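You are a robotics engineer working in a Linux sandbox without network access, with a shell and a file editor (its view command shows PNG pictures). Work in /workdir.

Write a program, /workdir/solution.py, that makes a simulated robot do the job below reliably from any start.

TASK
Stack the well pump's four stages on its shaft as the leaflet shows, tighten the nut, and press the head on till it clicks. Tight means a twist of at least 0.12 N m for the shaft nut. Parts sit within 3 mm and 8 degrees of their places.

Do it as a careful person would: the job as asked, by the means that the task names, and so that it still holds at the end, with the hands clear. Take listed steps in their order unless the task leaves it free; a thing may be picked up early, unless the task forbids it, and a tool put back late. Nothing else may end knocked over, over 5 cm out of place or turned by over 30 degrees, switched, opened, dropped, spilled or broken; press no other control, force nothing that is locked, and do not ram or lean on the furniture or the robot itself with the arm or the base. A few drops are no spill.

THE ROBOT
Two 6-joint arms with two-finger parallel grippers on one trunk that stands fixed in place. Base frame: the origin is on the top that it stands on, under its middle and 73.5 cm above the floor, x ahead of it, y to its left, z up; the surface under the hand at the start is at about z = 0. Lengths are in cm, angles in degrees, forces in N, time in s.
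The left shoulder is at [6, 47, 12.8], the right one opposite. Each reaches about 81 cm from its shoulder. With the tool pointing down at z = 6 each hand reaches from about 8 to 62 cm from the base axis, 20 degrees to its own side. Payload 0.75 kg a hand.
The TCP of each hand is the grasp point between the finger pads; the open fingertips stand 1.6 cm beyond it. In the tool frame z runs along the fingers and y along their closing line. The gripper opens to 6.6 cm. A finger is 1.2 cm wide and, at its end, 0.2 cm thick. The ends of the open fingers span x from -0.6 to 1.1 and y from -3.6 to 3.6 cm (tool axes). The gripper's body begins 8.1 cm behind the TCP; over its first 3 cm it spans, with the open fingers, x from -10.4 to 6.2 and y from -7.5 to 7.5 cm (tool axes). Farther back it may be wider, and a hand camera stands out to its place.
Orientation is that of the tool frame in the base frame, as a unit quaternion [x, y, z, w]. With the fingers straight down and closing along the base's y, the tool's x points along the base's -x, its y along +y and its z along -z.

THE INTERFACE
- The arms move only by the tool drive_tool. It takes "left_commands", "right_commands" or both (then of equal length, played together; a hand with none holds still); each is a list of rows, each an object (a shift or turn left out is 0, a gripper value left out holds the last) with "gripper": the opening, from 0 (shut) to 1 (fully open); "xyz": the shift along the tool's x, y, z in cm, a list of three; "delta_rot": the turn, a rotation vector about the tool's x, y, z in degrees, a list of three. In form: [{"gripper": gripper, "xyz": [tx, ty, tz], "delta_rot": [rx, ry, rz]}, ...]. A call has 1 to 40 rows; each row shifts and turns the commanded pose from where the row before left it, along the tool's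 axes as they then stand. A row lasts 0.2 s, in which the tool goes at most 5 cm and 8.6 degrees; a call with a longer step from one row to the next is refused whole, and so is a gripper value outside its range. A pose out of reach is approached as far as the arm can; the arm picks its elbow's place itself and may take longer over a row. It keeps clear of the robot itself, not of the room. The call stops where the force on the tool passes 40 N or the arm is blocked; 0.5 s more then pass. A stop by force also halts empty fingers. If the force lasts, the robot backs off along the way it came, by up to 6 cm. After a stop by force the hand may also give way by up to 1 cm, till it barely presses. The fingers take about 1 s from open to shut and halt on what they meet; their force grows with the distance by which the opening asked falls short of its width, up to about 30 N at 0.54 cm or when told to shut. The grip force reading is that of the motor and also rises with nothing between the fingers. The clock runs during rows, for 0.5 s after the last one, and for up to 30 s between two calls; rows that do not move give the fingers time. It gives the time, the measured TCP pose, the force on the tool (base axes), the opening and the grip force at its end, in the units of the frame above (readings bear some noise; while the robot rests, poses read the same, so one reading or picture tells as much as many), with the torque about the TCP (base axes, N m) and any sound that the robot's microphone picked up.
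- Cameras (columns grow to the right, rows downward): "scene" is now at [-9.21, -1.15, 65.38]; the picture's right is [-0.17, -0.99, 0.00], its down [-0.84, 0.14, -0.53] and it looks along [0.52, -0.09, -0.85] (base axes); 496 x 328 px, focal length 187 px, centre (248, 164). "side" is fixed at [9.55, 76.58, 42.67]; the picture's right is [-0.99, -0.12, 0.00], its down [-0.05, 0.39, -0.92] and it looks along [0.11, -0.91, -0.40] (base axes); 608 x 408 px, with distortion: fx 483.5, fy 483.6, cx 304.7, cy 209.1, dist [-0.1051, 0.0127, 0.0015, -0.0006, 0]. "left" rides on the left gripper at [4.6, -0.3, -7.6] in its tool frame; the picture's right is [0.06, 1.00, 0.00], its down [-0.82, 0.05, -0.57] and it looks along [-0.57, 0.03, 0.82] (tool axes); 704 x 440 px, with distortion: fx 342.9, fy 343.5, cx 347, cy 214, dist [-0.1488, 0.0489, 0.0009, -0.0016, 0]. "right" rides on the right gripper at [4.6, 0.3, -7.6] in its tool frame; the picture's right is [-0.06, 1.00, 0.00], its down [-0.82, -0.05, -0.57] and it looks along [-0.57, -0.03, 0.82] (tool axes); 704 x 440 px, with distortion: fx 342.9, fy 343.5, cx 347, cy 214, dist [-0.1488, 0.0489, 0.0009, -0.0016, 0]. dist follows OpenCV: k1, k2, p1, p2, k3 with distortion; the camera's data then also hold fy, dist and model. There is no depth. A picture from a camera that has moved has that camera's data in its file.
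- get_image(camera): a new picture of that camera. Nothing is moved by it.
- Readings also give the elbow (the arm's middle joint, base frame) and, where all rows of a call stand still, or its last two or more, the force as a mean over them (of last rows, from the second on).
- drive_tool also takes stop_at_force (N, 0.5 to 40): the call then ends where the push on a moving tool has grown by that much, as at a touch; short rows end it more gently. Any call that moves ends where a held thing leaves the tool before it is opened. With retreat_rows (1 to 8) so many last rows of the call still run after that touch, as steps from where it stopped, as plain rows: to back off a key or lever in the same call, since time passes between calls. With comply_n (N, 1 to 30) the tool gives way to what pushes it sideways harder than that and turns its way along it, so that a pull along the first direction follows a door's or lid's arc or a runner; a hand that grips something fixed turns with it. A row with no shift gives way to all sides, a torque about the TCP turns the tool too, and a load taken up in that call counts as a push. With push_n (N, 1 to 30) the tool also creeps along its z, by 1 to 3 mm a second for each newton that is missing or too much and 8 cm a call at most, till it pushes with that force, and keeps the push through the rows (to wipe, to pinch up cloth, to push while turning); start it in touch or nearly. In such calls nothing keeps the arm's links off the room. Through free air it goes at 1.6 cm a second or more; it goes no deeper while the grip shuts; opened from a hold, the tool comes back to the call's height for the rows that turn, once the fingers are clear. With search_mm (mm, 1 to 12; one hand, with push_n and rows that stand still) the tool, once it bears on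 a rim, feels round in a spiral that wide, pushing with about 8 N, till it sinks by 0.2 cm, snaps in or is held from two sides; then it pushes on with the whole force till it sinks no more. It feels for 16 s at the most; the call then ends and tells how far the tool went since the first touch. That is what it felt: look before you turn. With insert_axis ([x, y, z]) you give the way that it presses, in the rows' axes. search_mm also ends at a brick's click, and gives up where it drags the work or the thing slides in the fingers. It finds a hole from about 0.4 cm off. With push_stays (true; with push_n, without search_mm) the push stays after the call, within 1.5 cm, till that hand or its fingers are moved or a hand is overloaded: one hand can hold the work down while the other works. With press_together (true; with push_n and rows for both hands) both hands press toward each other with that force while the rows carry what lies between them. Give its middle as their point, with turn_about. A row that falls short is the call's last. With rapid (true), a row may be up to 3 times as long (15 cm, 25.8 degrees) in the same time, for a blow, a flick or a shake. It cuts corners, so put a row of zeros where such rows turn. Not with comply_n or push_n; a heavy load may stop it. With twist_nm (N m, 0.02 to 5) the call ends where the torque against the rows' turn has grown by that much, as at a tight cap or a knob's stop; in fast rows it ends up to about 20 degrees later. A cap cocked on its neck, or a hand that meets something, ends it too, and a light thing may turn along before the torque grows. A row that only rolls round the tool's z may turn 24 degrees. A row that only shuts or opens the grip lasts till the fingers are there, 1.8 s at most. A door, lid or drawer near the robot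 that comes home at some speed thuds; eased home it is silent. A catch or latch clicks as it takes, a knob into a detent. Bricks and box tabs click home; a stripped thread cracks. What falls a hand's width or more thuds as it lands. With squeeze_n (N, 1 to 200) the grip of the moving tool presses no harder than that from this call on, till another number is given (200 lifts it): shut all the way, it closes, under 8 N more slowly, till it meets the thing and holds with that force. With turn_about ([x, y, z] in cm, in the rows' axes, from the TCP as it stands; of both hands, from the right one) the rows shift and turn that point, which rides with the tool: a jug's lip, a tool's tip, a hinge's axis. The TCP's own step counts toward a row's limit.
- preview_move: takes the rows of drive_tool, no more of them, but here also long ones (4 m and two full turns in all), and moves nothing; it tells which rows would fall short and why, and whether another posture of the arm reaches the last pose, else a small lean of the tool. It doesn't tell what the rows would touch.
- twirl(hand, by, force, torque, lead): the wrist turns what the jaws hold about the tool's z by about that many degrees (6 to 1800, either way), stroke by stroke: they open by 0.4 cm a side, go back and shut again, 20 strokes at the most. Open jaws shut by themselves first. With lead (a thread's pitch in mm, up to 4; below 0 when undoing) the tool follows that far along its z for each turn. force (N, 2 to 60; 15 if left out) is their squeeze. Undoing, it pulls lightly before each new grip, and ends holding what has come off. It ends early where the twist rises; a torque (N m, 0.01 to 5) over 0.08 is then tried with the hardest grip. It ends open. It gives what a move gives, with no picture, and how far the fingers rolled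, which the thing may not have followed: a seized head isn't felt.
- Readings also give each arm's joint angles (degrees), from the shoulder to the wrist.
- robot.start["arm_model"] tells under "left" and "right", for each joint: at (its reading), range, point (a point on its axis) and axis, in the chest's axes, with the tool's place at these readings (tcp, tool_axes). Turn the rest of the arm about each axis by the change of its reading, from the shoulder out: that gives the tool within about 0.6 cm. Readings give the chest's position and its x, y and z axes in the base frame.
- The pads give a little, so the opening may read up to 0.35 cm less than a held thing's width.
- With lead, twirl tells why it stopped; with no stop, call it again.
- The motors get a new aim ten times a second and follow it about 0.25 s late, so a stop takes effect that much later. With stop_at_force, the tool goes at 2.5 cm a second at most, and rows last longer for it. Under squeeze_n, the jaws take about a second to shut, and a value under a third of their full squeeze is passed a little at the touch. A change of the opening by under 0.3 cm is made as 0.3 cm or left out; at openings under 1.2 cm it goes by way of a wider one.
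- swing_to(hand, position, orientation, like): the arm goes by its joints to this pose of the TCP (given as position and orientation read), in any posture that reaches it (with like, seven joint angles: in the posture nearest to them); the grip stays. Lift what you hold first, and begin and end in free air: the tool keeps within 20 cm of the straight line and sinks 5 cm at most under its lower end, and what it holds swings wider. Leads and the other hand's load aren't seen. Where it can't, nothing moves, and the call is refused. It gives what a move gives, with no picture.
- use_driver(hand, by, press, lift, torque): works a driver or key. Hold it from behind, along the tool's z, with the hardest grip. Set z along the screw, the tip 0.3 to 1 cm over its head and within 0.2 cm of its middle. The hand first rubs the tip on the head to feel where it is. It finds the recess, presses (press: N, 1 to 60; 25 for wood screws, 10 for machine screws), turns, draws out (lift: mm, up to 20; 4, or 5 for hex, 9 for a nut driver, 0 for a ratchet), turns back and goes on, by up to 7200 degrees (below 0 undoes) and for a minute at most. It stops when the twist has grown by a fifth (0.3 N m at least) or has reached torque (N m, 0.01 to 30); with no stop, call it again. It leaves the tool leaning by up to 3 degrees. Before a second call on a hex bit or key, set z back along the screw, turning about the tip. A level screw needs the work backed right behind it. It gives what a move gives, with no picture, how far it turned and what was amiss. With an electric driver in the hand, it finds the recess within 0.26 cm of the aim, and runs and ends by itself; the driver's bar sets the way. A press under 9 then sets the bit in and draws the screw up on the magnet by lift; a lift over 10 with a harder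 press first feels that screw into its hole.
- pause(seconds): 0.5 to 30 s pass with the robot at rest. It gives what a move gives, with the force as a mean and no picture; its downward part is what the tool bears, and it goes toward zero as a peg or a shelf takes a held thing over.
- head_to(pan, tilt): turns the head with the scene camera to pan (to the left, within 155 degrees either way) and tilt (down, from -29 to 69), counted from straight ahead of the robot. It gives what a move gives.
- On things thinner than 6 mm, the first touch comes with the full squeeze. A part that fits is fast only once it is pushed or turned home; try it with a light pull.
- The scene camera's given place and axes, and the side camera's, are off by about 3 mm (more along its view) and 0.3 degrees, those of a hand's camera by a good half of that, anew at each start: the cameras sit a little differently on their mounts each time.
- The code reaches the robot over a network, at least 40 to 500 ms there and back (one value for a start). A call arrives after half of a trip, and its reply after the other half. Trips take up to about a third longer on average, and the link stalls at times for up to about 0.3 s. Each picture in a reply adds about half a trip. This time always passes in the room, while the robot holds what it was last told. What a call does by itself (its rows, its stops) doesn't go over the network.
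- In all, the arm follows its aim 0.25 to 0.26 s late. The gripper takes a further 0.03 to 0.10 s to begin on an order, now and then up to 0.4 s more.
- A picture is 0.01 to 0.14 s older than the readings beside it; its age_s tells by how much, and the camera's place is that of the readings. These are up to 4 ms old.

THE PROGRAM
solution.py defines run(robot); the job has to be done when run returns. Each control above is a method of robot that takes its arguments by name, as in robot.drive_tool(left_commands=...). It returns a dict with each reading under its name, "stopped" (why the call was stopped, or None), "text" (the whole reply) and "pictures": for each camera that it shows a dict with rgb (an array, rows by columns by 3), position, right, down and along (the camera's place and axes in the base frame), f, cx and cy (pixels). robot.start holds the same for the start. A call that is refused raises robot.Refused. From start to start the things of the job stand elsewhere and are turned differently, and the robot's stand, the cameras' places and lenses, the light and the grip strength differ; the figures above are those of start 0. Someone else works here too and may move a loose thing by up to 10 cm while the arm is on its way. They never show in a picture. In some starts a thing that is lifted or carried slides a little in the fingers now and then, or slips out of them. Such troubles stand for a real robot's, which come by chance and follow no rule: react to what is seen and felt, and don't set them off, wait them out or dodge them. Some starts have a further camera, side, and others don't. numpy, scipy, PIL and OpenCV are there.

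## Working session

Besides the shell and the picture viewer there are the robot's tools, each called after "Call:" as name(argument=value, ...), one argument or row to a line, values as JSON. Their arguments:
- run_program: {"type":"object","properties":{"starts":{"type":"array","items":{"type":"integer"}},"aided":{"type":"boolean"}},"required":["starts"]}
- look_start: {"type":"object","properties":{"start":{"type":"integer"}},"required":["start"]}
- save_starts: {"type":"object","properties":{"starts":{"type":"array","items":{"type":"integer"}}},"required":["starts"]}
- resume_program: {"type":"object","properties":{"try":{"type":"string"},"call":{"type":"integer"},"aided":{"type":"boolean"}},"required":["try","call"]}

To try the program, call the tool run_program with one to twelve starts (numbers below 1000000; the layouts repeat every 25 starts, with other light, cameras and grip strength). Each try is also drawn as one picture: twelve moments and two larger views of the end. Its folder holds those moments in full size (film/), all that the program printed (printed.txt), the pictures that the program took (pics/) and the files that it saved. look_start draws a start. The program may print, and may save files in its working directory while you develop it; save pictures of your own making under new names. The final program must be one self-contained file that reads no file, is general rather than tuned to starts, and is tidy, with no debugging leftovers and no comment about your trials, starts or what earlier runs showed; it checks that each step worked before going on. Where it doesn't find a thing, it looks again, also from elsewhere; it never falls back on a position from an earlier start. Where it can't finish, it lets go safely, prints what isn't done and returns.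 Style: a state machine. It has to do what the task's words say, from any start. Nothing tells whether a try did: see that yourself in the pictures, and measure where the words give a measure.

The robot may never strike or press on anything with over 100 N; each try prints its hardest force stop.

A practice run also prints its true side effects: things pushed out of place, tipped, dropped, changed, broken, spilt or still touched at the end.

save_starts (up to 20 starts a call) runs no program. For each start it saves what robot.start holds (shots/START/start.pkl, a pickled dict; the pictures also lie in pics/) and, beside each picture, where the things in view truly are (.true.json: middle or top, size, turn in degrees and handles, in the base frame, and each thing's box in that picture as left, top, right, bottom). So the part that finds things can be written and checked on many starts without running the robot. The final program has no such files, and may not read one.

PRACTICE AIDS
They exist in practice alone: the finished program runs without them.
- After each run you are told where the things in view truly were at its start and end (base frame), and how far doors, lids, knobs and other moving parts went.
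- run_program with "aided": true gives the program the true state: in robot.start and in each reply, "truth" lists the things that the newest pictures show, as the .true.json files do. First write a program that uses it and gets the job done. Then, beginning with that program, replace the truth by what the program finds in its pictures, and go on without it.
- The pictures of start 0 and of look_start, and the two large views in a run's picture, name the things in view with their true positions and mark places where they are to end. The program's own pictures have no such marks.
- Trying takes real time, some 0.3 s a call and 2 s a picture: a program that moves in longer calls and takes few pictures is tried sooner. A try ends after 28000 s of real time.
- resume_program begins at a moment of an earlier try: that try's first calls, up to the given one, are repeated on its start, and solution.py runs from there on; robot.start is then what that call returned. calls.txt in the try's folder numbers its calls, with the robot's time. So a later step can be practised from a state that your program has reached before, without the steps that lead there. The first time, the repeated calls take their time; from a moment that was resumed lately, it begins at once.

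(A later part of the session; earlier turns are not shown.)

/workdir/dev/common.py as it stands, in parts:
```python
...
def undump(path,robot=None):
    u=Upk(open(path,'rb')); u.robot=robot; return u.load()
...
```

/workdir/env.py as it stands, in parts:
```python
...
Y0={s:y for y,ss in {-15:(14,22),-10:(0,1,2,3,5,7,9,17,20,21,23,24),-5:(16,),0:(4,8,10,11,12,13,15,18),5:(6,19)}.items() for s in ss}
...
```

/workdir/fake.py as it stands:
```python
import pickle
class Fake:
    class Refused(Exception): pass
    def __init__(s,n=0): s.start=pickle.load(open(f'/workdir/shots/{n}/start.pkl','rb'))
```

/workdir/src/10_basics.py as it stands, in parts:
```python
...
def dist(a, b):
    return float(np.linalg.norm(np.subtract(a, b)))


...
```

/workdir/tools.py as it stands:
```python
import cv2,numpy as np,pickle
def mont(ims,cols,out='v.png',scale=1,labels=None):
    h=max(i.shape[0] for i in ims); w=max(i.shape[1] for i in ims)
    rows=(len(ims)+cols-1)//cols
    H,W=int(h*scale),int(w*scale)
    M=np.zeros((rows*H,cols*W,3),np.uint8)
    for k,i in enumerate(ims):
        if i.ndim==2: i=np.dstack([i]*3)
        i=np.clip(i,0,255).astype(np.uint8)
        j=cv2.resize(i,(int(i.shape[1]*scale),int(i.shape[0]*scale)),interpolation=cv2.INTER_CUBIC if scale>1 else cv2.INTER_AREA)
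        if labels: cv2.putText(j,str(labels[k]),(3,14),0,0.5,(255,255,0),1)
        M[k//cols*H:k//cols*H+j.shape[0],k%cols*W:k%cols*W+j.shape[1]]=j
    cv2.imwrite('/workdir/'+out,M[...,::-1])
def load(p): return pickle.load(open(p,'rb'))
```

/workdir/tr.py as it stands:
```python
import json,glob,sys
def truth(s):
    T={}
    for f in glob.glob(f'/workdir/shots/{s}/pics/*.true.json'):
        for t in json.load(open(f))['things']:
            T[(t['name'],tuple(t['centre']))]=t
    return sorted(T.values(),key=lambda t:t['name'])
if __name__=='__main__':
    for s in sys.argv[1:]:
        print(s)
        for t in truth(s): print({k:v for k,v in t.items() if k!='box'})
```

```bash
cd /workdir; ls runs/023_start7 | head -20; ls runs/023_start7 | wc -l; grep -n "" runs/023_start0/printed.txt | tail -90
```

```text
calls.txt
ck_0031_survey_0.pkl
ck_0086_choose_0.pkl
ck_0088_pick_0.pkl
ck_0095_lower_0.pkl
ck_0112_choose_1.pkl
ck_0114_pick_1.pkl
ck_0121_lower_1.pkl
ck_0137_choose_2.pkl
ck_0140_pick_2.pkl
ck_0147_lower_2.pkl
ck_0163_choose_3.pkl
ck_0166_pick_3.pkl
ck_0172_lower_3.pkl
ck_0188_choose_4.pkl
ck_0190_pick_4.pkl
ck_0197_lower_4.pkl
ck_0215_choose_5.pkl
ck_0217_pick_5.pkl
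ck_0223_lower_5.pkl
61
296:[408] t=0 real=1421 pick 13
297:   open 5.92 force 29.7 pad in part [-0.02 -0.01  0.88]
298:[412] t=721 real=1433 carry 13
299:[413] t=725 real=1441 line_up 13
300:   spider right mid [35.74 -9.97 21.83] yaw 15 lean 0.4 sc 0.64 tooltilt 15 axis [0. 0. 0.] pad [-0.11 -0.07  0.89]
301:[414] t=0 real=1443 lower 13
302:    g [ 0.05 -0.06 19.39] 5.92
303:    g [-0.02 -0.01 17.74] 5.92
304:    g [-0.09 -0.15 16.51] 5.92
305:    g [ 0.02  0.01 15.67] 5.92
306:    g [-0.01  0.02 14.89] 5.92
307:[422] t=736 real=1490 release 13
308:[425] t=740 real=1517 check 13
309:   spider right mid [ 35.57 -10.04  16.  ] yaw -0 lean 0.6 sc 0.70 tooltilt 15 rise -0.05
310:[426] t=0 real=1519 next_part 13
311:[426] t=0 real=1519 choose 14
312:[427] t=744 real=1523 inspect 14
313:   washer left mid [32.35 21.32  2.1 ] yaw -0 lean 0.2 sc 0.66 tooltilt 32
314:[429] t=0 real=1529 pick 14
315:   open 1.7 force 29.1 pad in part [ 0.04 -0.   -0.21]
316:[433] t=756 real=1539 carry 14
317:[434] t=761 real=1548 line_up 14
318:   washer left mid [ 35.42 -10.04  20.93] yaw -60 lean 0.5 sc 0.57 tooltilt 32 axis [0.08 0.03 0.  ] pad [-0.07  0.01 -0.18]
319:[435] t=0 real=1550 hang_washer 14
320:    g [-0.02  0.2  19.02] 1.7
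321:    g [-0.03  0.09 17.75] 1.7
322:[439] t=774 real=1609 release 14
323:[442] t=778 real=1621 check 14
324:   washer left mid [ 35.64 -10.01  16.9 ] yaw -0 lean 0.4 sc 0.45 tooltilt 32 rise 0.00
325:[443] t=0 real=1623 next_part 14
326:[443] t=0 real=1623 choose 15
327:[444] t=783 real=1628 inspect 15
328:   nut right mid [ 25.24 -24.19   2.04] yaw 7 lean 0.2 sc 0.79 tooltilt 16
329:[446] t=0 real=1633 pick 15
330:   open 1.42 force 29.6 pad in part [0.04 0.07 0.71]
331:[450] t=795 real=1643 carry 15
332:[451] t=799 real=1650 line_up 15
333:   nut right mid [35.34 -9.96 21.34] yaw -15 lean 1.6 sc 0.68 tooltilt 14 axis [0.02 0.03 0.  ] pad [0.04 0.06 0.73]
334:[452] t=0 real=1652 lower 15
335:    g [ 0.    0.12 19.4 ] 1.42
336:    g [-0.01 -0.02 17.72] 1.42
337:[456] t=805 real=1670 release 15
338:[459] t=809 real=1686 check 15
339:   nut right mid [ 35.52 -10.07  18.61] yaw 43 lean 1.3 sc 0.74 tooltilt 14 rise 0.81
340:[460] t=0 real=1688 tighten 15
341:    roll [ 0.    0.03 18.21] q5 127 1.44 13.7 [0.04, 0.05, 0.02]
342:    roll [ 0.07 -0.1  18.26] q5 127 1.44 14.7 [0.09, -0.09, -0.05]
343:    roll [ 0.12 -0.12 18.14] q5 126 1.44 14.2 [0.12, -0.07, 0.03]
344:    roll [ 0.13 -0.13 18.25] q5 126 1.44 14.0 [0.06, -0.15, 0.02]
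345:    roll [ 0.12 -0.21 18.05] q5 126 1.44 13.1 [0.09, -0.06, -0.01]
346:    roll [ 0.07 -0.03 17.86] q5 126 1.44 14.4 [0.01, 0.01, 0.04]
347:    roll [ 0.09 -0.12 17.84] q5 126 1.44 14.4 [0.12, -0.12, -0.01]
348:    roll [ 0.09 -0.14 17.76] q5 126 1.46 12.0 [0.09, -0.1, -0.01]
349:   !call 486 drive_tool stopped in row 12 (right hand): the torque grew by the amount asked; the commanded pose is now the measured one | t: 880.4 left_position: [29.5, 51.62, 25.33] left_orientation: [-0.079, 0.996, 0.01, 0.034] left_ft_force: [-0.2, -0.3, -0.6] left | []
350:    before rest: M [-0.05, 0.03, -0.06] F [1.3, 2.1, 3.3] q5 106.3 1.44
351:    roll [ 0.12 -0.14 17.85] q5 106 1.44 13.9 [-0.15, 0.06, 0.0]
352:[487] t=881 real=2053 torque_up 15
353:   !call 494 drive_tool stopped in row 15 (right hand): the torque grew by the amount asked; the commanded pose is now the measured one | t: 902.7 left_position: [29.5, 51.62, 25.34] left_orientation: [-0.079, 0.996, 0.01, 0.034] left_ft_force: [-0.5, -0.1, 0.5] left_ | []
354:    before rest: M [-0.05, -0.05, -0.08] F [-2.1, -0.8, 0.1] q5 -100.7 1.42
355:    roll [-0.22  0.09 17.44] q5 -101 1.42 29.6 [-0.25, 0.15, 0.05]
356:[498] t=908 real=2176 check 15
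357:   nut right mid [ 35.59 -10.12  17.68] yaw 31 lean 1.8 sc 0.81 tooltilt 14 rise -0.12
358:[499] t=0 real=2177 next_part 15
359:[499] t=0 real=2177 choose 16
360:[499] t=0 real=2177 inspect 16
361:   head right mid [ 36.56 -24.62   3.2 ] yaw -22 lean 0.1 sc 0.67 tooltilt 16
362:[501] t=0 real=2183 pick 16
363:   open 3.55 force 30.0 pad in part [0.   0.   3.16]
364:[506] t=922 real=2191 carry 16
365:[507] t=926 real=2202 line_up 16
366:   head right mid [ 35.59 -10.22  22.65] yaw -0 lean 0.5 sc 0.78 tooltilt 16 axis [0. 0. 0.] pad [-0.01 -0.    3.15]
367:[508] t=0 real=2205 lower 16
368:    g [ 0.1  -0.01 19.16] 3.55
369:    g [ 0.08  0.07 17.61] 3.55
370:    g [ 0.14  0.12 17.28] 3.55
371:[514] t=934 real=2277 press 16
372:    push [-1.8 -1.3 -5. ] [-0.    0.01 17.23] lean 0.3 
373:    push [-1.8 -1.1 -8. ] [-0.01  0.01 17.22] lean 0.3 
374:    push [ -1.6  -1.1 -11. ] [-0.07 -0.12 17.03] lean 0.4 
375:    push [ -0.9   0.7 -14. ] [-0.07 -0.11 17.01] lean 0.4 
376:    push [ -0.1   2.2 -17. ] [-0.07 -0.09 16.97] lean 0.5 
377:   !call 520 drive_tool None | t: 942.9 left_position: [29.49, 51.62, 25.34] left_orientation: [-0.079, 0.996, 0.01, 0.034] left_ft_force: [-0.3, 0.0, -0.2] left | ['heard: snap']
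378:    push [  0.7   3.4 -20. ] [-0.06 -0.07 16.72] lean 0.6 snap
379:[520] t=943 real=2395 release 16
380:[523] t=947 real=2413 check 16
381:   head right mid [ 35.55 -10.15  18.79] yaw -1 lean 0.3 sc 0.71 tooltilt 16 rise -0.01
382:[524] t=0 real=2415 next_part 16
383:[524] t=0 real=2415 finish 16
384:The pump is assembled.
385:END done 16 real 2420 []
```

```bash
cd /workdir; for s in 4 6 7; do echo == $s; awk '/tighten 15/{p=1} p' runs/023_start$s/printed.txt | cut -c1-220; done
```

```text
== 4
[434] t=0 real=1756 tighten 15
    roll [-0.02  0.09 18.29] q5 116 1.47 16.6 [-0.12, 0.14, 0.04]
    roll [-0.02  0.1  17.71] q5 116 1.47 15.2 [-0.22, 0.09, 0.01]
    roll [-0.02  0.1  18.36] q5 116 1.47 13.9 [-0.19, 0.19, 0.04]
    roll [-0.01  0.03 18.32] q5 116 1.45 14.5 [-0.16, 0.09, 0.04]
    roll [ 0.01  0.04 17.78] q5 117 1.47 15.3 [0.01, 0.06, 0.04]
    roll [-0.02  0.1  17.66] q5 116 1.47 16.8 [-0.2, 0.18, 0.02]
    roll [ 0.26 -0.27 17.86] q5 116 1.47 15.2 [-0.17, 0.13, 0.03]
    roll [ 0.29 -0.28 18.22] q5 117 1.45 14.0 [-0.02, -0.01, 0.02]
   !call 467 drive_tool stopped in row 12 (right hand): the torque grew by the amount asked; the commanded pose is now the measured one | t: 947.9 left_position: [29.21, 51.59, 25.08] left_orientation: [-0.068, 0.998, 0.
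    before rest: M [0.06, 0.06, -0.09] F [-2.3, -5.0, -5.2] q5 104.0 1.47
    roll [ 0.34 -0.32 17.77] q5 104 1.47 14.6 [-0.23, 0.08, 0.04]
[468] t=949 real=2248 torque_up 15
   !call 476 drive_tool stopped in row 13 (right hand): the torque grew by the amount asked; the commanded pose is now the measured one | t: 972.2 left_position: [29.2, 51.58, 25.09] left_orientation: [-0.068, 0.998, 0.0
    before rest: M [-0.15, 0.17, -0.12] F [-1.0, -1.3, -0.6] q5 -110.5 1.45
    roll [-0.2  -0.11 17.29] q5 -111 1.45 32.7 [-0.48, 0.2, 0.04]
[480] t=978 real=2397 check 15
   nut right mid [35.49 -0.31 18.02] yaw 44 lean 1.2 sc 0.38 tooltilt 21 rise 0.22
[485] t=0 real=2408 next_part 15
[485] t=0 real=2408 choose 16
[485] t=0 real=2408 inspect 16
   head right mid [ 45.03 -24.24   3.11] yaw 1 lean 0.3 sc 0.72 tooltilt 22
[487] t=0 real=2413 pick 16
   open 3.54 force 33.4 pad in part [0.03 0.   3.08]
[492] t=1000 real=2422 carry 16
[493] t=1006 real=2434 line_up 16
   head right mid [35.44 -0.5  22.73] yaw 59 lean 0.1 sc 0.75 tooltilt 22 axis [0. 0. 0.] pad [0.02 0.   3.04]
[494] t=0 real=2437 lower 16
    g [ 0.   -0.02 19.36] 3.54
    g [ 0.07  0.04 17.34] 3.54
[497] t=1011 real=2471 press 16
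    push [-1.3 -1.1 -5. ] [ 0.05 -0.27 17.24] lean 1.2 
    push [-2.5  2.  -8. ] [ 0.01 -0.24 17.21] lean 1.7 
    push [ -3.8   4.9 -11. ] [-0.06 -0.15 17.16] lean 2.7 
   !call 501 drive_tool stopped in row 8 (right hand): the arm was blocked; the commanded pose is now the measured one | t: 1022.5 left_position: [29.18, 51.59, 25.09] left_orientation: [-0.068, 0.998, 0.006, -0.003] lef
    before rest: M [0.0, -0.05, 0.04] F [1.0, 1.8, 1.0] q5 -5.5 3.61
    push [ -5.2   7.  -14. ] [-0.1  -0.05 16.99] lean 3.5 
Step 17, head: the right arm was stopped: stopped in row 8 (right hand): the arm was blocked; the commanded pose is now the measured one
[502] t=1024 real=2567 recover 16
[504] t=1027 real=2590 carry 16
[505] t=1029 real=2598 line_up 16
   head right mid [35.48 -0.16 22.4 ] yaw 60 lean 1.9 sc 0.77 tooltilt 21 axis [0. 0. 0.] pad [0.02 0.01 2.96]
[506] t=0 real=2602 lower 16
    g [ 0.1  -0.01 19.12] 3.56
    g [ 0.02  0.02 17.49] 3.56
[511] t=1036 real=2644 press 16
    push [-0.5 -0.5 -5. ] [ 0.1  -0.18 17.33] lean 0.8 
    push [-2.   1.5 -8. ] [ 0.06 -0.17 17.28] lean 1.0 
    push [ -3.6   3.8 -11. ] [ 0.01 -0.15 17.26] lean 2.5 
   !call 515 drive_tool stopped in row 10 (right hand): the arm was blocked; the commanded pose is now the measured one | t: 1047.8 left_position: [29.19, 51.59, 25.09] left_orientation: [-0.068, 0.998, 0.006, -0.003] le
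    before rest: M [0.08, -0.03, 0.01] F [-0.2, -1.3, -0.4] q5 -5.2 3.59
    push [ -5.7   6.5 -14. ] [-0.05 -0.09 17.21] lean 3.4 
Step 17, head: the right arm was stopped: stopped in row 10 (right hand): the arm was blocked; the commanded pose is now the measured one
[516] t=1049 real=2748 recover 16
[518] t=1052 real=2787 carry 16
[519] t=1054 real=2798 line_up 16
   head right mid [35.6  -0.08 22.53] yaw 60 lean 0.6 sc 0.76 tooltilt 21 axis [0. 0. 0.] pad [0.03 0.02 2.9 ]
[520] t=0 real=2802 lower 16
    g [ 0.05  0.03 19.2 ] 3.56
    g [ 0.05 -0.02 17.52] 3.56
[530] t=1068 real=2914 press 16
    push [-0.6  0.4 -5. ] [-0.23  0.07 17.4 ] lean 0.4 
    push [ 2.6 -0.4 -8. ] [ 0.1  -0.3  17.17] lean 1.5 
    push [  1.9   3.1 -11. ] [ 0.11 -0.28 17.13] lean 1.0 
    push [  0.6   6.7 -14. ] [ 0.13 -0.09 16.95] lean 0.8 
    push [ -1.9   7.  -17. ] [ 0.05 -0.08 16.93] lean 2.0 
    push [ -4.1   7.  -20. ] [-0.15 -0.1  16.87] lean 2.8 
    push [ -3.9   7.  -23. ] [-0.13 -0.11 16.82] lean 2.8 
   !call 538 drive_tool None | t: 1091.5 left_position: [29.19, 51.59, 25.09] left_orientation: [-0.068, 0.998, 0.006, -0.003] left_ft_force: [-0.7, 0.3, -0.5] l | ['heard: snap']
    push [  2.1   7.  -22. ] [-0.08 -0.11 16.7 ] lean 0.7 snap
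[538] t=1092 real=3216 release 16
[541] t=1096 real=3245 check 16
   head right mid [35.5  -0.42 18.81] yaw 1 lean 0.5 sc 0.68 tooltilt 21 rise 0.01
[542] t=0 real=3248 next_part 16
[542] t=0 real=3248 finish 16
The pump is assembled.
END done 16 real 3255 ['16hea/press: the right arm was stopped: stopped in row 8 (right hand): the arm was ', '16hea/press: the right arm was stopped: stopped in row 10 (right hand): the arm was']
== 6
[449] t=0 real=1672 tighten 15
    roll [-0.08 -0.05 18.29] q5 123 1.43 16.8 [-0.16, -0.02, 0.04]
    roll [-0.03 -0.05 18.23] q5 123 1.43 16.3 [0.0, 0.01, -0.02]
    roll [-0.13 -0.05 17.94] q5 123 1.43 15.6 [-0.09, -0.1, 0.02]
    roll [-0.17 -0.05 17.86] q5 123 1.44 15.9 [-0.09, 0.01, 0.0]
    roll [-0.16 -0.04 17.69] q5 123 1.44 15.4 [-0.02, -0.02, -0.01]
    roll [-0.06 -0.02 17.63] q5 123 1.44 15.4 [0.09, 0.05, 0.01]
    roll [ 0.   -0.01 17.93] q5 123 1.43 16.5 [0.05, 0.04, 0.03]
    roll [-0.08 -0.04 17.77] q5 123 1.44 15.1 [-0.1, -0.17, 0.06]
    roll [-0.05 -0.02 17.47] q5 123 1.44 15.3 [-0.06, -0.01, 0.09]
   !call 476 drive_tool stopped in row 4 (left hand): the torque grew by the amount asked; the commanded pose is now the measured one | t: 915.5 left_position: [34.92, 4.68, 19.25] left_orientation: [-0.439, 0.899, -0.00
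    before rest: M [-0.06, -0.06, -0.08] F [0.3, -2.3, 2.3] q5 -107.2 1.44
    roll [-0.04 -0.05 17.58] q5 -108 1.43 16.4 [0.15, 0.09, 0.02]
[477] t=916 real=2068 torque_up 15
   !call 485 drive_tool stopped in row 14 (left hand): the torque grew by the amount asked; the commanded pose is now the measured one | t: 932.9 left_position: [35.05, 4.9, 19.07] left_orientation: [-0.201, 0.979, -0.01
    before rest: M [-0.09, -0.1, -0.01] F [-1.6, 0.8, 1.1] q5 -78.2 1.43
    roll [ 0.1   0.16 17.4 ] q5 -79 1.43 33.3 [0.12, 0.05, 0.07]
[489] t=938 real=2183 check 15
   nut left mid [35.97  5.42 17.54] yaw 10 lean 2.1 sc 0.43 tooltilt 16 rise -0.26
[490] t=0 real=2184 next_part 15
[490] t=0 real=2184 choose 16
[491] t=943 real=2188 inspect 16
   head right mid [ 42.73 -21.87   3.21] yaw 8 lean 0.5 sc 0.69 tooltilt 32
[493] t=0 real=2193 pick 16
   open 3.55 force 32.4 pad in part [0.15 0.   3.01]
[497] t=955 real=2202 carry 16
[498] t=960 real=2213 line_up 16
   head right mid [35.79  5.24 22.71] yaw 62 lean 0.6 sc 0.74 tooltilt 32 axis [0. 0. 0.] pad [ 0.07 -0.01  3.  ]
[499] t=0 real=2216 lower 16
    g [-0.07  0.06 18.68] 3.55
    g [-0.13  0.09 17.48] 3.55
[502] t=965 real=2248 press 16
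    push [ 1.6 -1.5 -5. ] [-0.23 -0.11 17.37] lean 0.8 
    push [ 4.8 -0.4 -8. ] [-0.1  -0.15 17.3 ] lean 1.6 
    push [  6.8   0.7 -11. ] [-0.02 -0.13 17.28] lean 1.9 
    push [  7.    1.5 -14. ] [-0.03 -0.15 17.21] lean 2.0 
    push [  7.    2.4 -17. ] [-0.04 -0.15 16.96] lean 2.1 
   !call 508 drive_tool None | t: 980.1 left_position: [28.72, 50.74, 25.28] left_orientation: [-0.076, 0.997, -0.014, 0.013] left_ft_force: [0.7, -0.1, 0.8] lef | ['heard: snap']
    push [  7.   3. -20.] [-0.07 -0.19 16.68] lean 2.3 snap
[508] t=980 real=2443 release 16
[511] t=985 real=2470 check 16
   head right mid [35.9   5.35 18.75] yaw -2 lean 0.3 sc 0.69 tooltilt 32 rise -0.05
[512] t=0 real=2472 next_part 16
[512] t=0 real=2472 finish 16
The pump is assembled.
END done 16 real 2477 ['10spa/choose: it cannot be reached']
== 7
[468] t=0 real=2161 tighten 15
    roll [ 0.    0.02 18.1 ] q5 110 1.45 9.7 [0.12, -0.15, 0.03]
    roll [ 0.04 -0.02 18.17] q5 110 1.45 9.2 [0.05, -0.13, 0.04]
    roll [ 0.05 -0.05 18.15] q5 110 1.45 9.7 [0.07, -0.06, 0.02]
    roll [ 0.12 -0.13 17.96] q5 110 1.45 9.6 [0.0, -0.13, 0.02]
    roll [ 0.08 -0.07 18.1 ] q5 110 1.45 9.9 [0.09, -0.15, -0.03]
    roll [ 0.03 -0.03 17.79] q5 110 1.45 9.1 [-0.14, -0.01, -0.01]
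    roll [ 0.11 -0.18 17.72] q5 110 1.45 9.2 [0.01, -0.06, 0.03]
    roll [ 0.07 -0.09 17.59] q5 110 1.45 9.3 [0.07, 0.01, 0.04]
   !call 497 drive_tool stopped in row 6 (right hand): the torque grew by the amount asked; the commanded pose is now the measured one | t: 1010.0 left_position: [29.67, 51.11, 25.19] left_orientation: [-0.114, 0.993, 0.
    before rest: M [-0.1, -0.01, -0.05] F [0.2, -2.0, 0.0] q5 -76.6 1.48
    roll [ 0.33 -0.39 17.43] q5 -77 1.45 14.1 [0.08, 0.07, 0.07]
[498] t=1011 real=2476 torque_up 15
   !call 505 drive_tool stopped in row 4 (right hand): the torque grew by the amount asked; the commanded pose is now the measured one | t: 1024.7 left_position: [29.67, 51.11, 25.2] left_orientation: [-0.114, 0.993, 0.0
    before rest: M [0.12, -0.13, 0.06] F [-1.2, -2.6, -0.2] q5 -135.9 1.52
    roll [-0.32 -0.1  17.39] q5 -136 1.5 33.3 [-0.12, 0.08, 0.07]
[509] t=1030 real=2523 check 15
   nut right mid [35.12 -9.82 17.84] yaw 16 lean 1.7 sc 0.70 tooltilt 54 rise 0.04
[510] t=0 real=2524 next_part 15
[510] t=0 real=2524 choose 16
[510] t=0 real=2524 inspect 16
   head right mid [ 48.1  -36.87   3.2 ] yaw 5 lean 0.1 sc 0.73 tooltilt 16
[512] t=0 real=2530 pick 16
   open 3.55 force 33.0 pad in part [-0.03 -0.    3.13]
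[516] t=1047 real=2537 carry 16
[517] t=1051 real=2545 line_up 16
   head right mid [35.15 -9.77 22.4 ] yaw 61 lean 0.7 sc 0.77 tooltilt 16 axis [0. 0. 0.] pad [-0.04  0.    3.14]
[518] t=0 real=2548 lower 16
    g [ 0.09 -0.01 19.01] 3.55
    g [-0.06 -0.03 17.7 ] 3.55
    g [ 0.07 -0.03 17.29] 3.55
[522] t=1059 real=2587 press 16
    push [-0.9  0.6 -5. ] [-0.04 -0.06 17.24] lean 0.5 
    push [-0.3  1.9 -8. ] [-0.05 -0.06 17.22] lean 0.5 
    push [  0.3   3.2 -11. ] [-0.07 -0.06 17.18] lean 0.5 
    push [  1.2   4.4 -14. ] [-0.07 -0.06 17.07] lean 0.5 
    push [  2.    5.7 -17. ] [-0.05 -0.03 16.99] lean 0.7 
    push [  2.5   6.6 -20. ] [-0.03  0.01 16.96] lean 0.8 
   !call 529 drive_tool None | t: 1070.7 left_position: [29.67, 51.11, 25.2] left_orientation: [-0.114, 0.993, 0.009, -0.007] left_ft_force: [-0.2, -0.2, -0.6] l | ['heard: snap']
    push [  2.6   7.  -23. ] [-0.02  0.04 16.7 ] lean 0.8 snap
[529] t=1071 real=2706 release 16
[532] t=1075 real=2731 check 16
   head right mid [35.1  -9.79 18.77] yaw -1 lean 0.3 sc 0.73 tooltilt 16 rise -0.03
[533] t=0 real=2732 next_part 16
[533] t=0 real=2732 finish 16
The pump is assembled.
END done 16 real 2737 []
```

```bash
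cd /workdir; ls runs/023_start7 | grep -v ck_; ls runs | tail -30; tail -40 runs/023_start7/calls.txt | cut -c1-260
```

```text
calls.txt
film
film.png
log.pkl
pics
printed.txt
solution.py
006_start0
007_start0
008_start0
008_start1
008_start4
009_start0
010_start0
011_start0
012_start0
013_start0
014_start0
015_start0
016_start0
017_start0
018_start0
019_start10
019_start14
019_start2
019_start7
020_start0
021_start0
022_start0
023_start0
023_start1
023_start10
023_start14
023_start2
023_start4
023_start6
023_start7
495 1004.5 s drive_tool
496 1008.0 s drive_tool
497 1010.0 s drive_tool
498 1011.0 s swing_to
499 1011.9 s drive_tool
500 1013.3 s drive_tool
501 1015.6 s drive_tool
502 1019.7 s drive_tool
503 1022.0 s drive_tool
504 1023.3 s drive_tool
505 1024.7 s drive_tool
506 1025.7 s swing_to
507 1026.8 s drive_tool
508 1028.2 s drive_tool
509 1030.5 s drive_tool
510 1030.8 s get_image
511 1037.6 s drive_tool
512 1037.8 s get_image
513 1040.5 s drive_tool
514 1042.6 s drive_tool
515 1044.3 s drive_tool
516 1046.7 s drive_tool
517 1051.4 s drive_tool
518 1051.6 s get_image
519 1053.8 s drive_tool
520 1054.9 s drive_tool
521 1056.9 s drive_tool
522 1058.8 s drive_tool
523 1061.4 s drive_tool
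524 1062.9 s drive_tool
525 1064.4 s drive_tool
526 1066.0 s drive_tool
527 1067.6 s drive_tool
528 1069.1 s drive_tool
529 1070.7 s drive_tool
530 1071.7 s drive_tool
531 1073.0 s drive_tool
532 1075.3 s drive_tool
533 1075.6 s get_image
534 1079.7 s drive_tool
```

```bash
cd /workdir; ls dev; cat runs/021_start*/printed.txt | cut -c1-200 | tail -70
```

```text
_p.py
a1.py
a2.py
base.py
common.py
e1.py
e2.py
e3.py
e4.py
e5.py
e6.py
e7.py
e8.py
f.py
n1.py
n2.py
n3.py
r.py
s1.py
[422] t=0 real=206 pick 15
   open 1.42 force 30.0 pad in part [0.05 0.09 0.68]
[427] t=730 real=216 carry 15
[428] t=734 real=222 line_up 15
   nut right mid [ 35.11 -10.11  21.29] yaw -13 tilt 1.7 sup 0.83 truth [35.2, -10.1, 21.3] yaw -44.0 tilt 1 tooltilt 14 ('axis', array([-0.05,  0.01,  0.  ]))
[429] t=0 real=224 lower 15
   hover 0 0 foot [-0.05  0.01 18.58] yaw 0.1 tilt 0.6 open 1.42 F [3.9, 3.9, 1.1] M [-0.09, 0.0, 0.01] lag [-0.41 -1.24 -0.85 -0.08 -0.   -0.18]
   down foot [ 0.01  0.04 17.7 ] yaw 0.1 tilt 0.6 open 1.42 F [1.8, 2.7, 5.6] M [-0.27, 0.13, 0.03] lag [-0.34 -0.82 -0.73 -0.32  0.01  0.02]
[433] t=740 real=245 release 15
[436] t=744 real=266 check 15
  seated [-0.01 -0.01 17.19] 0.31
   nut right mid [ 35.17 -10.03  17.99] yaw -19 tilt 1.9 sup 0.31 truth [35.2, -10.0, 18.5] yaw -45.0 tilt 0 tooltilt 14 
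[437] t=0 real=267 tighten 15
   roll [  51.77427967   22.56343302   64.62666131    0.62367951   92.10727515 -114.30152025]
   stroke 0 756.4 [ 0.03  0.04 18.02] [-0.6 -0.7 -1.5 -0.1  0.5  0.3] 1.46 10.9 [-0.1, 0.1, 0.04] []
     back 760.5 [ 0.04 -0.05 18.01] [-0.6 -0.7 -1.6  0.1  0.4 -0.8]
   stroke 1 763.7 [ 0.02  0.01 17.96] [-0.5 -0.7 -1.6 -0.1  0.5  0.2] 1.46 11.5 [-0.08, -0.09, -0.02] []
     back 766.9 [ 0.02 -0.04 17.97] [-0.5 -0.7 -1.7 -0.   0.5 -1.1]
   stroke 2 770.1 [ 0.01  0.07 17.89] [-0.6 -0.7 -1.7 -0.1  0.7  0.3] 1.46 11.8 [-0.12, -0.05, 0.02] []
     back 773.3 [ 0.06  0.05 18.12] [-0.6 -0.7 -1.3  0.1  0.4 -0.8]
   stroke 3 776.5 [ 0.    0.06 18.04] [-0.6 -0.7 -1.5 -0.1  0.5  0.1] 1.46 11.5 [-0.11, 0.02, -0.01] []
     back 780.3 [ 0.02 -0.05 18.05] [-0.6 -0.7 -1.5  0.1  0.3 -0.6]
   stroke 4 783.8 [ 0.03  0.04 18.  ] [-0.6 -0.7 -1.6 -0.   0.6 -0.1] 1.46 11.1 [-0.03, 0.12, 0.03] []
     back 787.0 [ 0.04  0.03 17.91] [-0.6 -0.7 -1.8  0.   0.7 -0.8]
   stroke 5 790.4 [ 0.05  0.   17.81] [-0.6 -0.8 -1.7  0.   0.6  0.3] 1.44 13.0 [0.02, 0.03, 0.07] []
     back 793.6 [ 0.02  0.01 17.85] [-0.5 -0.8 -1.7 -0.1  0.6 -0.6]
   stroke 6 797.0 [ 0.05 -0.01 17.79] [-0.5 -0.8 -1.8 -0.1  0.7  0.1] 1.44 14.1 [0.11, -0.13, 0.02] []
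     back 800.2 [-0.03 -0.03 17.94] [-0.5 -0.8 -1.5 -0.2  0.3 -0.7]
   stroke 7 804.6 [ 0.03  0.04 17.39] [-0.6 -0.2 -1.5  0.   0.7  0.4] 1.46 11.9 [0.11, -0.1, 0.03] []
     back 807.8 [ 0.   -0.01 17.33] [-0.6 -0.4 -1.3 -0.   0.4 -0.7]
   stroke 8 811.2 [ 0.02  0.   17.27] [-0.5 -0.5 -1.4 -0.1  0.5 -0. ] 1.44 14.0 [-0.06, 0.06, 0.01] []
     back 814.5 [-0.05 -0.08 17.16] [-0.5 -0.4 -1.6 -0.1  0.5 -0.6]
   !call 463 drive_tool stopped in row 12 (right hand): the torque grew by the amount asked; the commanded pose is now the measured one | t: 819.6 left_position: [30.06, 51.54, 25.1] left_orientation:
   stop the right arm was stopped: stopped in row 12 (right hand): the torque grew by the amount asked; the commanded pose is now the measured one [52.1 23.1 65.4  0.9 91.6 87.5] 1.47
   TRUTH run down [('bearing spider', [35.3, -9.9, 16.0], -2.0, 0), ('shaft washer', [34.8, -11.8, 15.6], -58.0, 35), ('shaft nut', [35.2, -10.0, 17.6], 112.0, 0), ('discharge head', [36.2, -24.6, 3.3
   cmd 1 roll 0.32 lag 0.96 1.41 [0.1, 0.02, 0.07] []
   cmd 2 roll 1.25 lag 1.04 1.41 [0.15, -0.07, 0.13] []
   cmd 3 roll 2.12 lag 1.17 1.41 [0.05, 0.08, 0.09] []
   cmd 4 roll 3.11 lag 1.17 1.41 [0.09, -0.05, 0.17] []
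   cmd 6 roll 4.80 lag 1.48 1.41 [0.1, -0.12, 0.18] []
   cmd 8 roll 6.94 lag 1.34 1.41 [0.08, -0.13, 0.17] []
   cmd 10 roll 8.92 lag 1.36 1.41 [0.07, -0.07, 0.18] []
   cmd 13 roll 11.81 lag 1.48 1.41 [-0.08, 0.05, 0.19] []
   cmd 16 roll 14.71 lag 1.58 1.42 [-0.02, 0.09, 0.18] []
   cmd 20 roll 18.64 lag 1.65 1.42 [-0.03, 0.02, 0.19] []
   TRUTH proved [('bearing spider', [35.3, -9.9, 16.0], -2.0, 0), ('shaft washer', [34.8, -11.8, 15.6], -58.0, 35), ('shaft nut', [35.2, -10.0, 17.6], 107.0, 0), ('discharge head', [36.2, -24.6, 3.3],
[480] t=834 real=722 choose 16
[480] t=834 real=722 inspect 16
   head right mid [ 36.24 -24.54   3.23] yaw -21 tilt 0.2 sup 0.80 truth [36.2, -24.6, 3.3] yaw 8.0 tilt 0 tooltilt 16 
[484] t=0 real=734 pick 16
   open 3.55 force 29.5 pad in part [0.01 0.04 2.88]
[490] t=852 real=747 carry 16
[491] t=856 real=758 line_up 16
   head right mid [ 35.06 -10.05  22.72] yaw -0 tilt 0.1 sup 0.88 truth [35.1, -10.1, 22.7] yaw 30.0 tilt 0 tooltilt 16 ('axis', array([0., 0., 0.]))
[492] t=0 real=760 lower 16
   hover foot [-0.05 -0.02 18.01] yaw 0.2 tilt 0.5 open 3.55 F [-0.3, -0.4, -0.5] M [-0.09, 0.03, 0.02] lag [ 0.1  -0.36 -0.31 -0.12 -0.3  -0.02]
   head down foot [ 0.04  0.04 17.25] yaw 0.2 tilt 0.6 open 3.55 F [-0.1, 0.9, 5.5] M [-0.24, 0.29, 0.01] lag [ 0.02 -1.15  0.37 -0.11 -0.77  0.16]
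[495] t=861 real=800 press 16
   push 12 foot [-0.07 -0.17 16.93] yaw 0.2 tilt 0.7 open 3.55 F [0.6, 1.4, 11.4] M [0.35, -0.11, -0.03] lag [-0.18  0.41  0.93 -0.25  0.32 -0.12]
   push 18 foot [-0.12 -0.22 16.84] yaw 0.3 tilt 0.8 open 3.55 F [5.3, 7.0, 21.5] M [-0.09, 0.19, 0.04] lag [-0.27  1.13  1.17 -0.34  1.03 -0.12]
   push 24 foot [-0.13 -0.23 16.82] yaw 0.4 tilt 1.0 open 3.55 F [4.8, 6.3, 24.1] M [0.15, -0.03, -0.01] lag [-0.31  1.64  1.83 -0.52  1.37 -0.1 ]
   TRUTH pushed [('bearing spider', [35.2, -10.0, 16.0], -2.0, 0), ('shaft washer', [34.8, -11.9, 15.6], -61.0, 35), ('shaft nut', [35.2, -10.0, 17.6], 106.0, 0), ('discharge head', [35.1, -10.1, 19.0
   push 0 foot [-0.07 -0.18 16.86] yaw 0.5 tilt 0.6 open 3.55 F [-1.9, -0.9, -3.4] M [-0.2, 0.14, 0.03] lag [-0.08 -1.34 -0.5   0.16 -0.74  0.2 ]
   pull 5 foot [-0.03 -0.07 16.98] yaw 0.2 tilt 0.2 open 3.55 F [-3.8, -4.1, -7.3] M [-0.29, 0.16, 0.0] lag [-0.03 -2.33 -1.08  0.32 -1.12 -0.13]
   TRUTH pulled [('bearing spider', [35.3, -9.9, 16.2], -2.0, 0), ('shaft washer', [34.8, -11.8, 15.7], -62.0, 34), ('shaft nut', [35.2, -10.0, 17.6], 106.0, 0), ('discharge head', [35.2, -10.0, 19.1]
   FAST
[503] t=876 real=954 release 16
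[506] t=880 real=965 check 16
  seated [ 0.05  0.02 16.9 ] 0.78
   head right mid [ 35.18 -10.05  18.95] yaw 0 tilt 2.8 sup 0.78 truth [35.2, -10.1, 19.0] yaw 30.0 tilt 3 tooltilt 16 
```

```bash
cd /workdir; grep -n "Step\|END" runs/023_start14/printed.txt | cut -c1-150 | head -30; awk '/choose 10/{p=1} p' runs/023_start14/printed.txt | grep -v "^\[.*\(carry\|release\|next_part\|pick\|inspect\)" | cut -c1-170 | head -120
```

```text
258:Step 11, spacer: it does not go down the shaft
276:Step 11, spacer: it does not go down the shaft
296:Step 11, spacer: it does not go down the shaft
303:Step 11, spacer: it is not where it was
308:Step 11, spacer: it cannot be reached
313:Step 11, spacer: it is not where it was
319:Step 11, spacer: it is not where it was
324:Step 11, spacer: it cannot be reached
414:Step 14, spider: it does not go down the shaft
469:Step 16, nut: it does not go down the shaft
485:Step 16, nut: it does not go down the shaft
501:Step 16, nut: it does not go down the shaft
525:Step 16, nut: it does not go down the shaft
541:Step 16, nut: it does not go down the shaft
557:Step 16, nut: it does not go down the shaft
581:Step 16, nut: it does not go down the shaft
597:Step 16, nut: it does not go down the shaft
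613:Step 16, nut: it does not go down the shaft
637:Step 16, nut: it does not go down the shaft
640:END done 15 real 6361 ['10spa/lower: it does not go down the shaft', '10spa/lower: it does not go down the shaft', '10spa/lower: it does not go do
[329] t=0 real=991 choose 10
   spacer left mid [54.08  3.27  0.77] yaw 91 lean 89.8 sc 0.45 tooltilt 55
   open 1.51 force 31.9 pad in part [-0.   -0.03  0.58]
[339] t=560 real=1021 line_up 10
   spacer left mid [ 36.07 -14.73  21.18] yaw -165 lean 6.2 sc 0.60 tooltilt 61 axis [ 0.04 -0.05  0.  ] pad [ 0.01 -0.2   0.6 ]
[340] t=0 real=1023 lower 10
    g [ 0.03 -0.11 19.18] 1.51
    g [-0.06 -0.03 18.01] 1.51
    g [-0.01 -0.08 17.42] 1.51
    g [-0.04 -0.15 17.17] 1.51
    g [-0.02 -0.15 16.79] 1.51
    g [-0.01 -0.15 16.61] 1.51
    WIGGLE [-0.01 -0.15 16.37] 1.51
    g [ 0.01 -0.23 16.03] 1.51
    g [ 0.02 -0.26 15.82] 1.51
    WIGGLE [ 0.05 -0.26 15.66] 1.51
    g [ 0.02 -0.3  15.44] 1.51
    WIGGLE [ 0.   -0.28 15.44] 1.51
    g [ 0.02 -0.3  14.94] 1.51
    g [ 0.03 -0.29 14.56] 1.51
    g [ 0.02 -0.26 14.46] 1.51
    WIGGLE [ 0.01 -0.24 14.27] 1.51
Step 11, spacer: it does not go down the shaft
[361] t=607 real=1289 recover 10
[364] t=612 real=1310 line_up 10
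   spacer left mid [ 35.96 -14.93  21.42] yaw -165 lean 1.9 sc 0.64 tooltilt 61 axis [-0.  0.  0.] pad [ 0.02 -0.39  0.57]
[365] t=0 real=1311 lower 10
    g [-0.02 -0.1  19.56] 1.51
    g [ 0.02 -0.09 18.24] 1.51
    g [ 0.03 -0.16 18.16] 1.51
    WIGGLE [ 0.1  -0.11 17.67] 1.51
    g [-0.02 -0.2  17.21] 1.51
    g [-0.   -0.2  17.14] 1.51
    WIGGLE [ 0.03 -0.19 16.66] 1.51
    g [-0.   -0.22 16.17] 1.51
    g [-0.   -0.19 16.01] 1.51
    WIGGLE [-0.03 -0.12 15.81] 1.49
    g [-0.02 -0.18 15.67] 1.49
    WIGGLE [-0.01 -0.24 15.08] 1.46
Step 11, spacer: it does not go down the shaft
[379] t=650 real=1512 recover 10
[382] t=655 real=1528 line_up 10
   spacer left mid [ 35.98 -14.92  20.81] yaw -165 lean 1.1 sc 0.69 tooltilt 61 axis [-0.02 -0.01  0.  ] pad [ 0.03 -0.59  0.55]
[383] t=0 real=1530 lower 10
    g [-0.07 -0.1  19.13] 1.46
    g [ 0.06 -0.06 18.11] 1.46
    g [ 0.05 -0.12 17.82] 1.46
    g [ 0.03 -0.16 17.64] 1.46
    WIGGLE [ 0.1  -0.16 17.33] 1.46
    g [-0.04 -0.22 16.98] 1.46
    g [ 0.04 -0.2  16.54] 1.46
    g [ 0.07 -0.24 16.45] 1.46
    WIGGLE [ 0.07 -0.24 16.16] 1.46
    g [ 0.03 -0.28 15.89] 1.46
    g [ 0.02 -0.28 15.84] 1.46
    WIGGLE [ 0.02 -0.18 15.77] 1.46
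    g [ 0.05 -0.24 15.68] 1.46
    WIGGLE [ 0.01 -0.2  15.73] 1.46
Step 11, spacer: it does not go down the shaft
[400] t=696 real=1736 recover 10
[402] t=700 real=1750 put_back 10
[407] t=714 real=1768 survey 10
    spaL(18.7,-8.5,0.8)0.53 dif(17.5,-34.2,2.0)0.49 busL(16.9,13.9,0.9)0.64 spi(50.3,-30.0,2.5)0.60 was(32.6,16.9,2.1)0.93 nut(20.8,-27.5,2.0)0.82 hea(37.0,-48.7,3.1)0.62
[407] t=714 real=1768 choose 10
Step 11, spacer: it is not where it was
   spacer right mid [19.65 -7.92  0.82] yaw 89 lean 89.7 sc 0.17 tooltilt -65
[410] t=0 real=1780 survey 10
    spaL(18.9,-36.9,0.8)0.46 dif(17.5,-34.2,2.0)0.49 busL(16.9,13.9,0.9)0.64 spi(50.4,-29.9,2.5)0.62 was(32.6,16.9,2.1)0.93 was(53.6,2.6,0.1)0.46 nut(20.9,-27.5,2.0)0.88 
[438] t=0 real=1854 choose 10
Step 11, spacer: it cannot be reached
[438] t=0 real=1854 survey 10
    spaL(-7.3,-78.8,0.8)0.58 dif(17.1,-34.5,1.4)0.63 busL(17.0,13.9,0.8)0.64 busL(25.3,9.7,2.7)0.40 spi(50.4,-29.9,2.5)0.62 was(32.6,16.9,2.1)0.93 was(53.6,2.6,0.1)0.46 n
[502] t=0 real=2033 choose 10
Step 11, spacer: it is not where it was
   spacer right mid [ -6.89 -79.18   0.79] yaw -144 lean 89.8 sc 0.03 tooltilt 55
[504] t=0 real=2039 survey 10
    spaL(25.6,7.1,2.6)0.40 dif(17.1,-34.5,1.4)0.63 busL(17.0,13.9,0.8)0.64 busL(25.3,9.7,2.7)0.40 spi(50.4,-29.9,2.5)0.62 was(32.6,16.9,2.1)0.93 was(53.6,2.6,0.1)0.46 nut
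[533] t=0 real=2115 choose 10
Step 11, spacer: it is not where it was
   spacer right mid [26.52  7.17  2.65] yaw -161 lean 89.9 sc 0.15 tooltilt -45
[536] t=0 real=2127 survey 10
    spaL(18.9,-37.4,0.8)0.54 dif(17.1,-34.5,1.4)0.63 busL(17.0,13.9,0.8)0.64 busL(25.3,9.7,2.7)0.40 spi(50.2,-30.0,2.5)0.66 was(32.6,16.9,2.1)0.93 was(53.6,2.6,0.1)0.46 n
[582] t=0 real=2244 choose 10
Step 11, spacer: it cannot be reached
[582] t=0 real=2244 survey 10
    spaL(53.8,3.1,0.8)0.49 dif(17.2,-34.2,2.1)0.62 busL(17.0,13.9,0.8)0.64 busL(25.3,9.7,2.7)0.40 spi(50.2,-30.0,2.5)0.66 was(32.6,16.9,2.1)0.93 nut(20.8,-27.5,2.0)0.90 n
[611] t=0 real=2326 choose 10
   spacer left mid [53.89  3.11  0.71] yaw 92 lean 89.9 sc 0.53 tooltilt -55
   open 1.49 force 32.5 pad in part [-0.    0.11  0.66]
[621] t=1136 real=2358 line_up 10
   spacer left mid [ 36.   -14.49  21.52] yaw -135 lean 0.5 sc 0.56 tooltilt -55 axis [0. 0. 0.] pad [-0.    0.28  0.51]
[622] t=0 real=2359 lower 10
    g [ 0.03  0.16 19.11] 1.49
    g [ 0.14 -0.05 18.18] 1.49
    g [ 0.11 -0.05 18.17] 1.49
    WIGGLE [ 0.   -0.09 17.27] 1.49
    g [ 0.01 -0.04 16.65] 1.49
    g [ 0.05 -0.08 16.52] 1.49
    WIGGLE [-0.01  0.04 15.6 ] 1.49
    g [-0.03  0.06 14.64] 1.49
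    g [-0.    0.04 14.18] 1.49
[639] t=1169 real=2452 check 10
   spacer left mid [ 35.91 -14.63  14.54] yaw 0 lean 0.5 sc 0.50 tooltilt -55 rise -0.16
[640] t=0 real=2453 choose 11
   diffuser right mid [ 17.18 -34.27   1.9 ] yaw -3 lean 14.1 sc 0.49 tooltilt 28
   open 5.83 force 31.6 pad in part [0.06 0.02 1.11]
[649] t=1202 real=2480 line_up 11
   diffuser right mid [ 36.26 -15.24  22.26] yaw -150 lean 1.7 sc 0.65 tooltilt 29 axis [0. 0. 0.] pad [0.15 0.04 1.16]
[650] t=0 real=2482 lower 11
    g [ 0.19 -0.18 19.13] 5.83
    g [ 0.11 -0.01 17.67] 5.83
    g [ 0.14  0.05 16.59] 5.83
    g [ 0.   -0.08 15.52] 5.83
    g [ 0.01 -0.02 13.53] 5.83
    g [ 0.11  0.3  12.29] 5.83
[661] t=1219 real=2521 check 11
   diffuser right mid [ 35.88 -14.51  13.76] yaw 5 lean 0.5 sc 0.43 tooltilt 29 rise -0.04
[662] t=0 real=2523 choose 12
   bush left mid [16.89 13.75  0.7 ] yaw 99 lean 90.0 sc 0.59 tooltilt 55
   open 1.65 force 32.1 pad in part [ 0.   -0.07  0.86]
```

```bash
cd /workdir; cat > q1.py <<'E'
from env import *
for s in (14,10,4,6,0,7):
    L=undump(f'runs/023_start{s}/log.pkl'); last=None; out=[]
    for l in L:
        T=[t for t in l['truth'] or [] if abs(t['centre'][0]-35.2)<2 and abs(t['centre'][1]-Y0[s])<2 and t['centre'][2]<17.2 and t['tilt']<4]
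        if not T: continue
        c=np.mean([t['centre'][:2] for t in T],0)-(35.2,Y0[s])
        if last is None or dist(c,last)>0.09: out.append('%s%d@%d %s'%(l['state'][:5],l['done'],l['n'],c.round(2))); last=c
    print(s,L[-1]['pump'].p.round(2),'; '.join(out))
print({t['name'] for l in L for t in l['truth'] or []})
E
python3 q1.py
```

```text
14 [ 35.91 -14.64   0.  ] check0@97 [0.  0.1]; check1@127 [0. 0.]; line_10@365 [-0.02  0.11]; line_10@383 [-0.09  0.2 ]; inspe10@410 [-0.1  0.3]; check10@640 [-0.09  0.2 ]; check12@689 [-0.1  0.3]
10 [35.81  0.48  0.  ] check0@102 [0. 0.]; check15@509 [ 0.84 -0.93]; check16@556 [ 0.83 -0.8 ]
4 [35.51 -0.31  0.  ] check0@102 [0. 0.]; check15@481 [ 0.29 -0.26]; line_16@506 [ 0.21 -0.21]; check16@542 [ 0.08 -0.14]
6 [36.04  5.38  0.  ] check0@107 [0. 0.]; check15@490 [-0.13  0.03]
0 [ 35.56 -10.07   0.  ] check0@107 [0.  0.1]; check2@162 [0.1  0.07]; check15@499 [ 0.1 -0.1]
7 [35.09 -9.78  0.  ] check0@112 [0. 0.]; check9@333 [0.01 0.09]; check15@510 [ 0.08 -0.03]
{'bearing spider', 'shaft nut', 'stage impeller', 'stage diffuser', 'bronze bush', 'shaft washer', 'steel spacer'}
```

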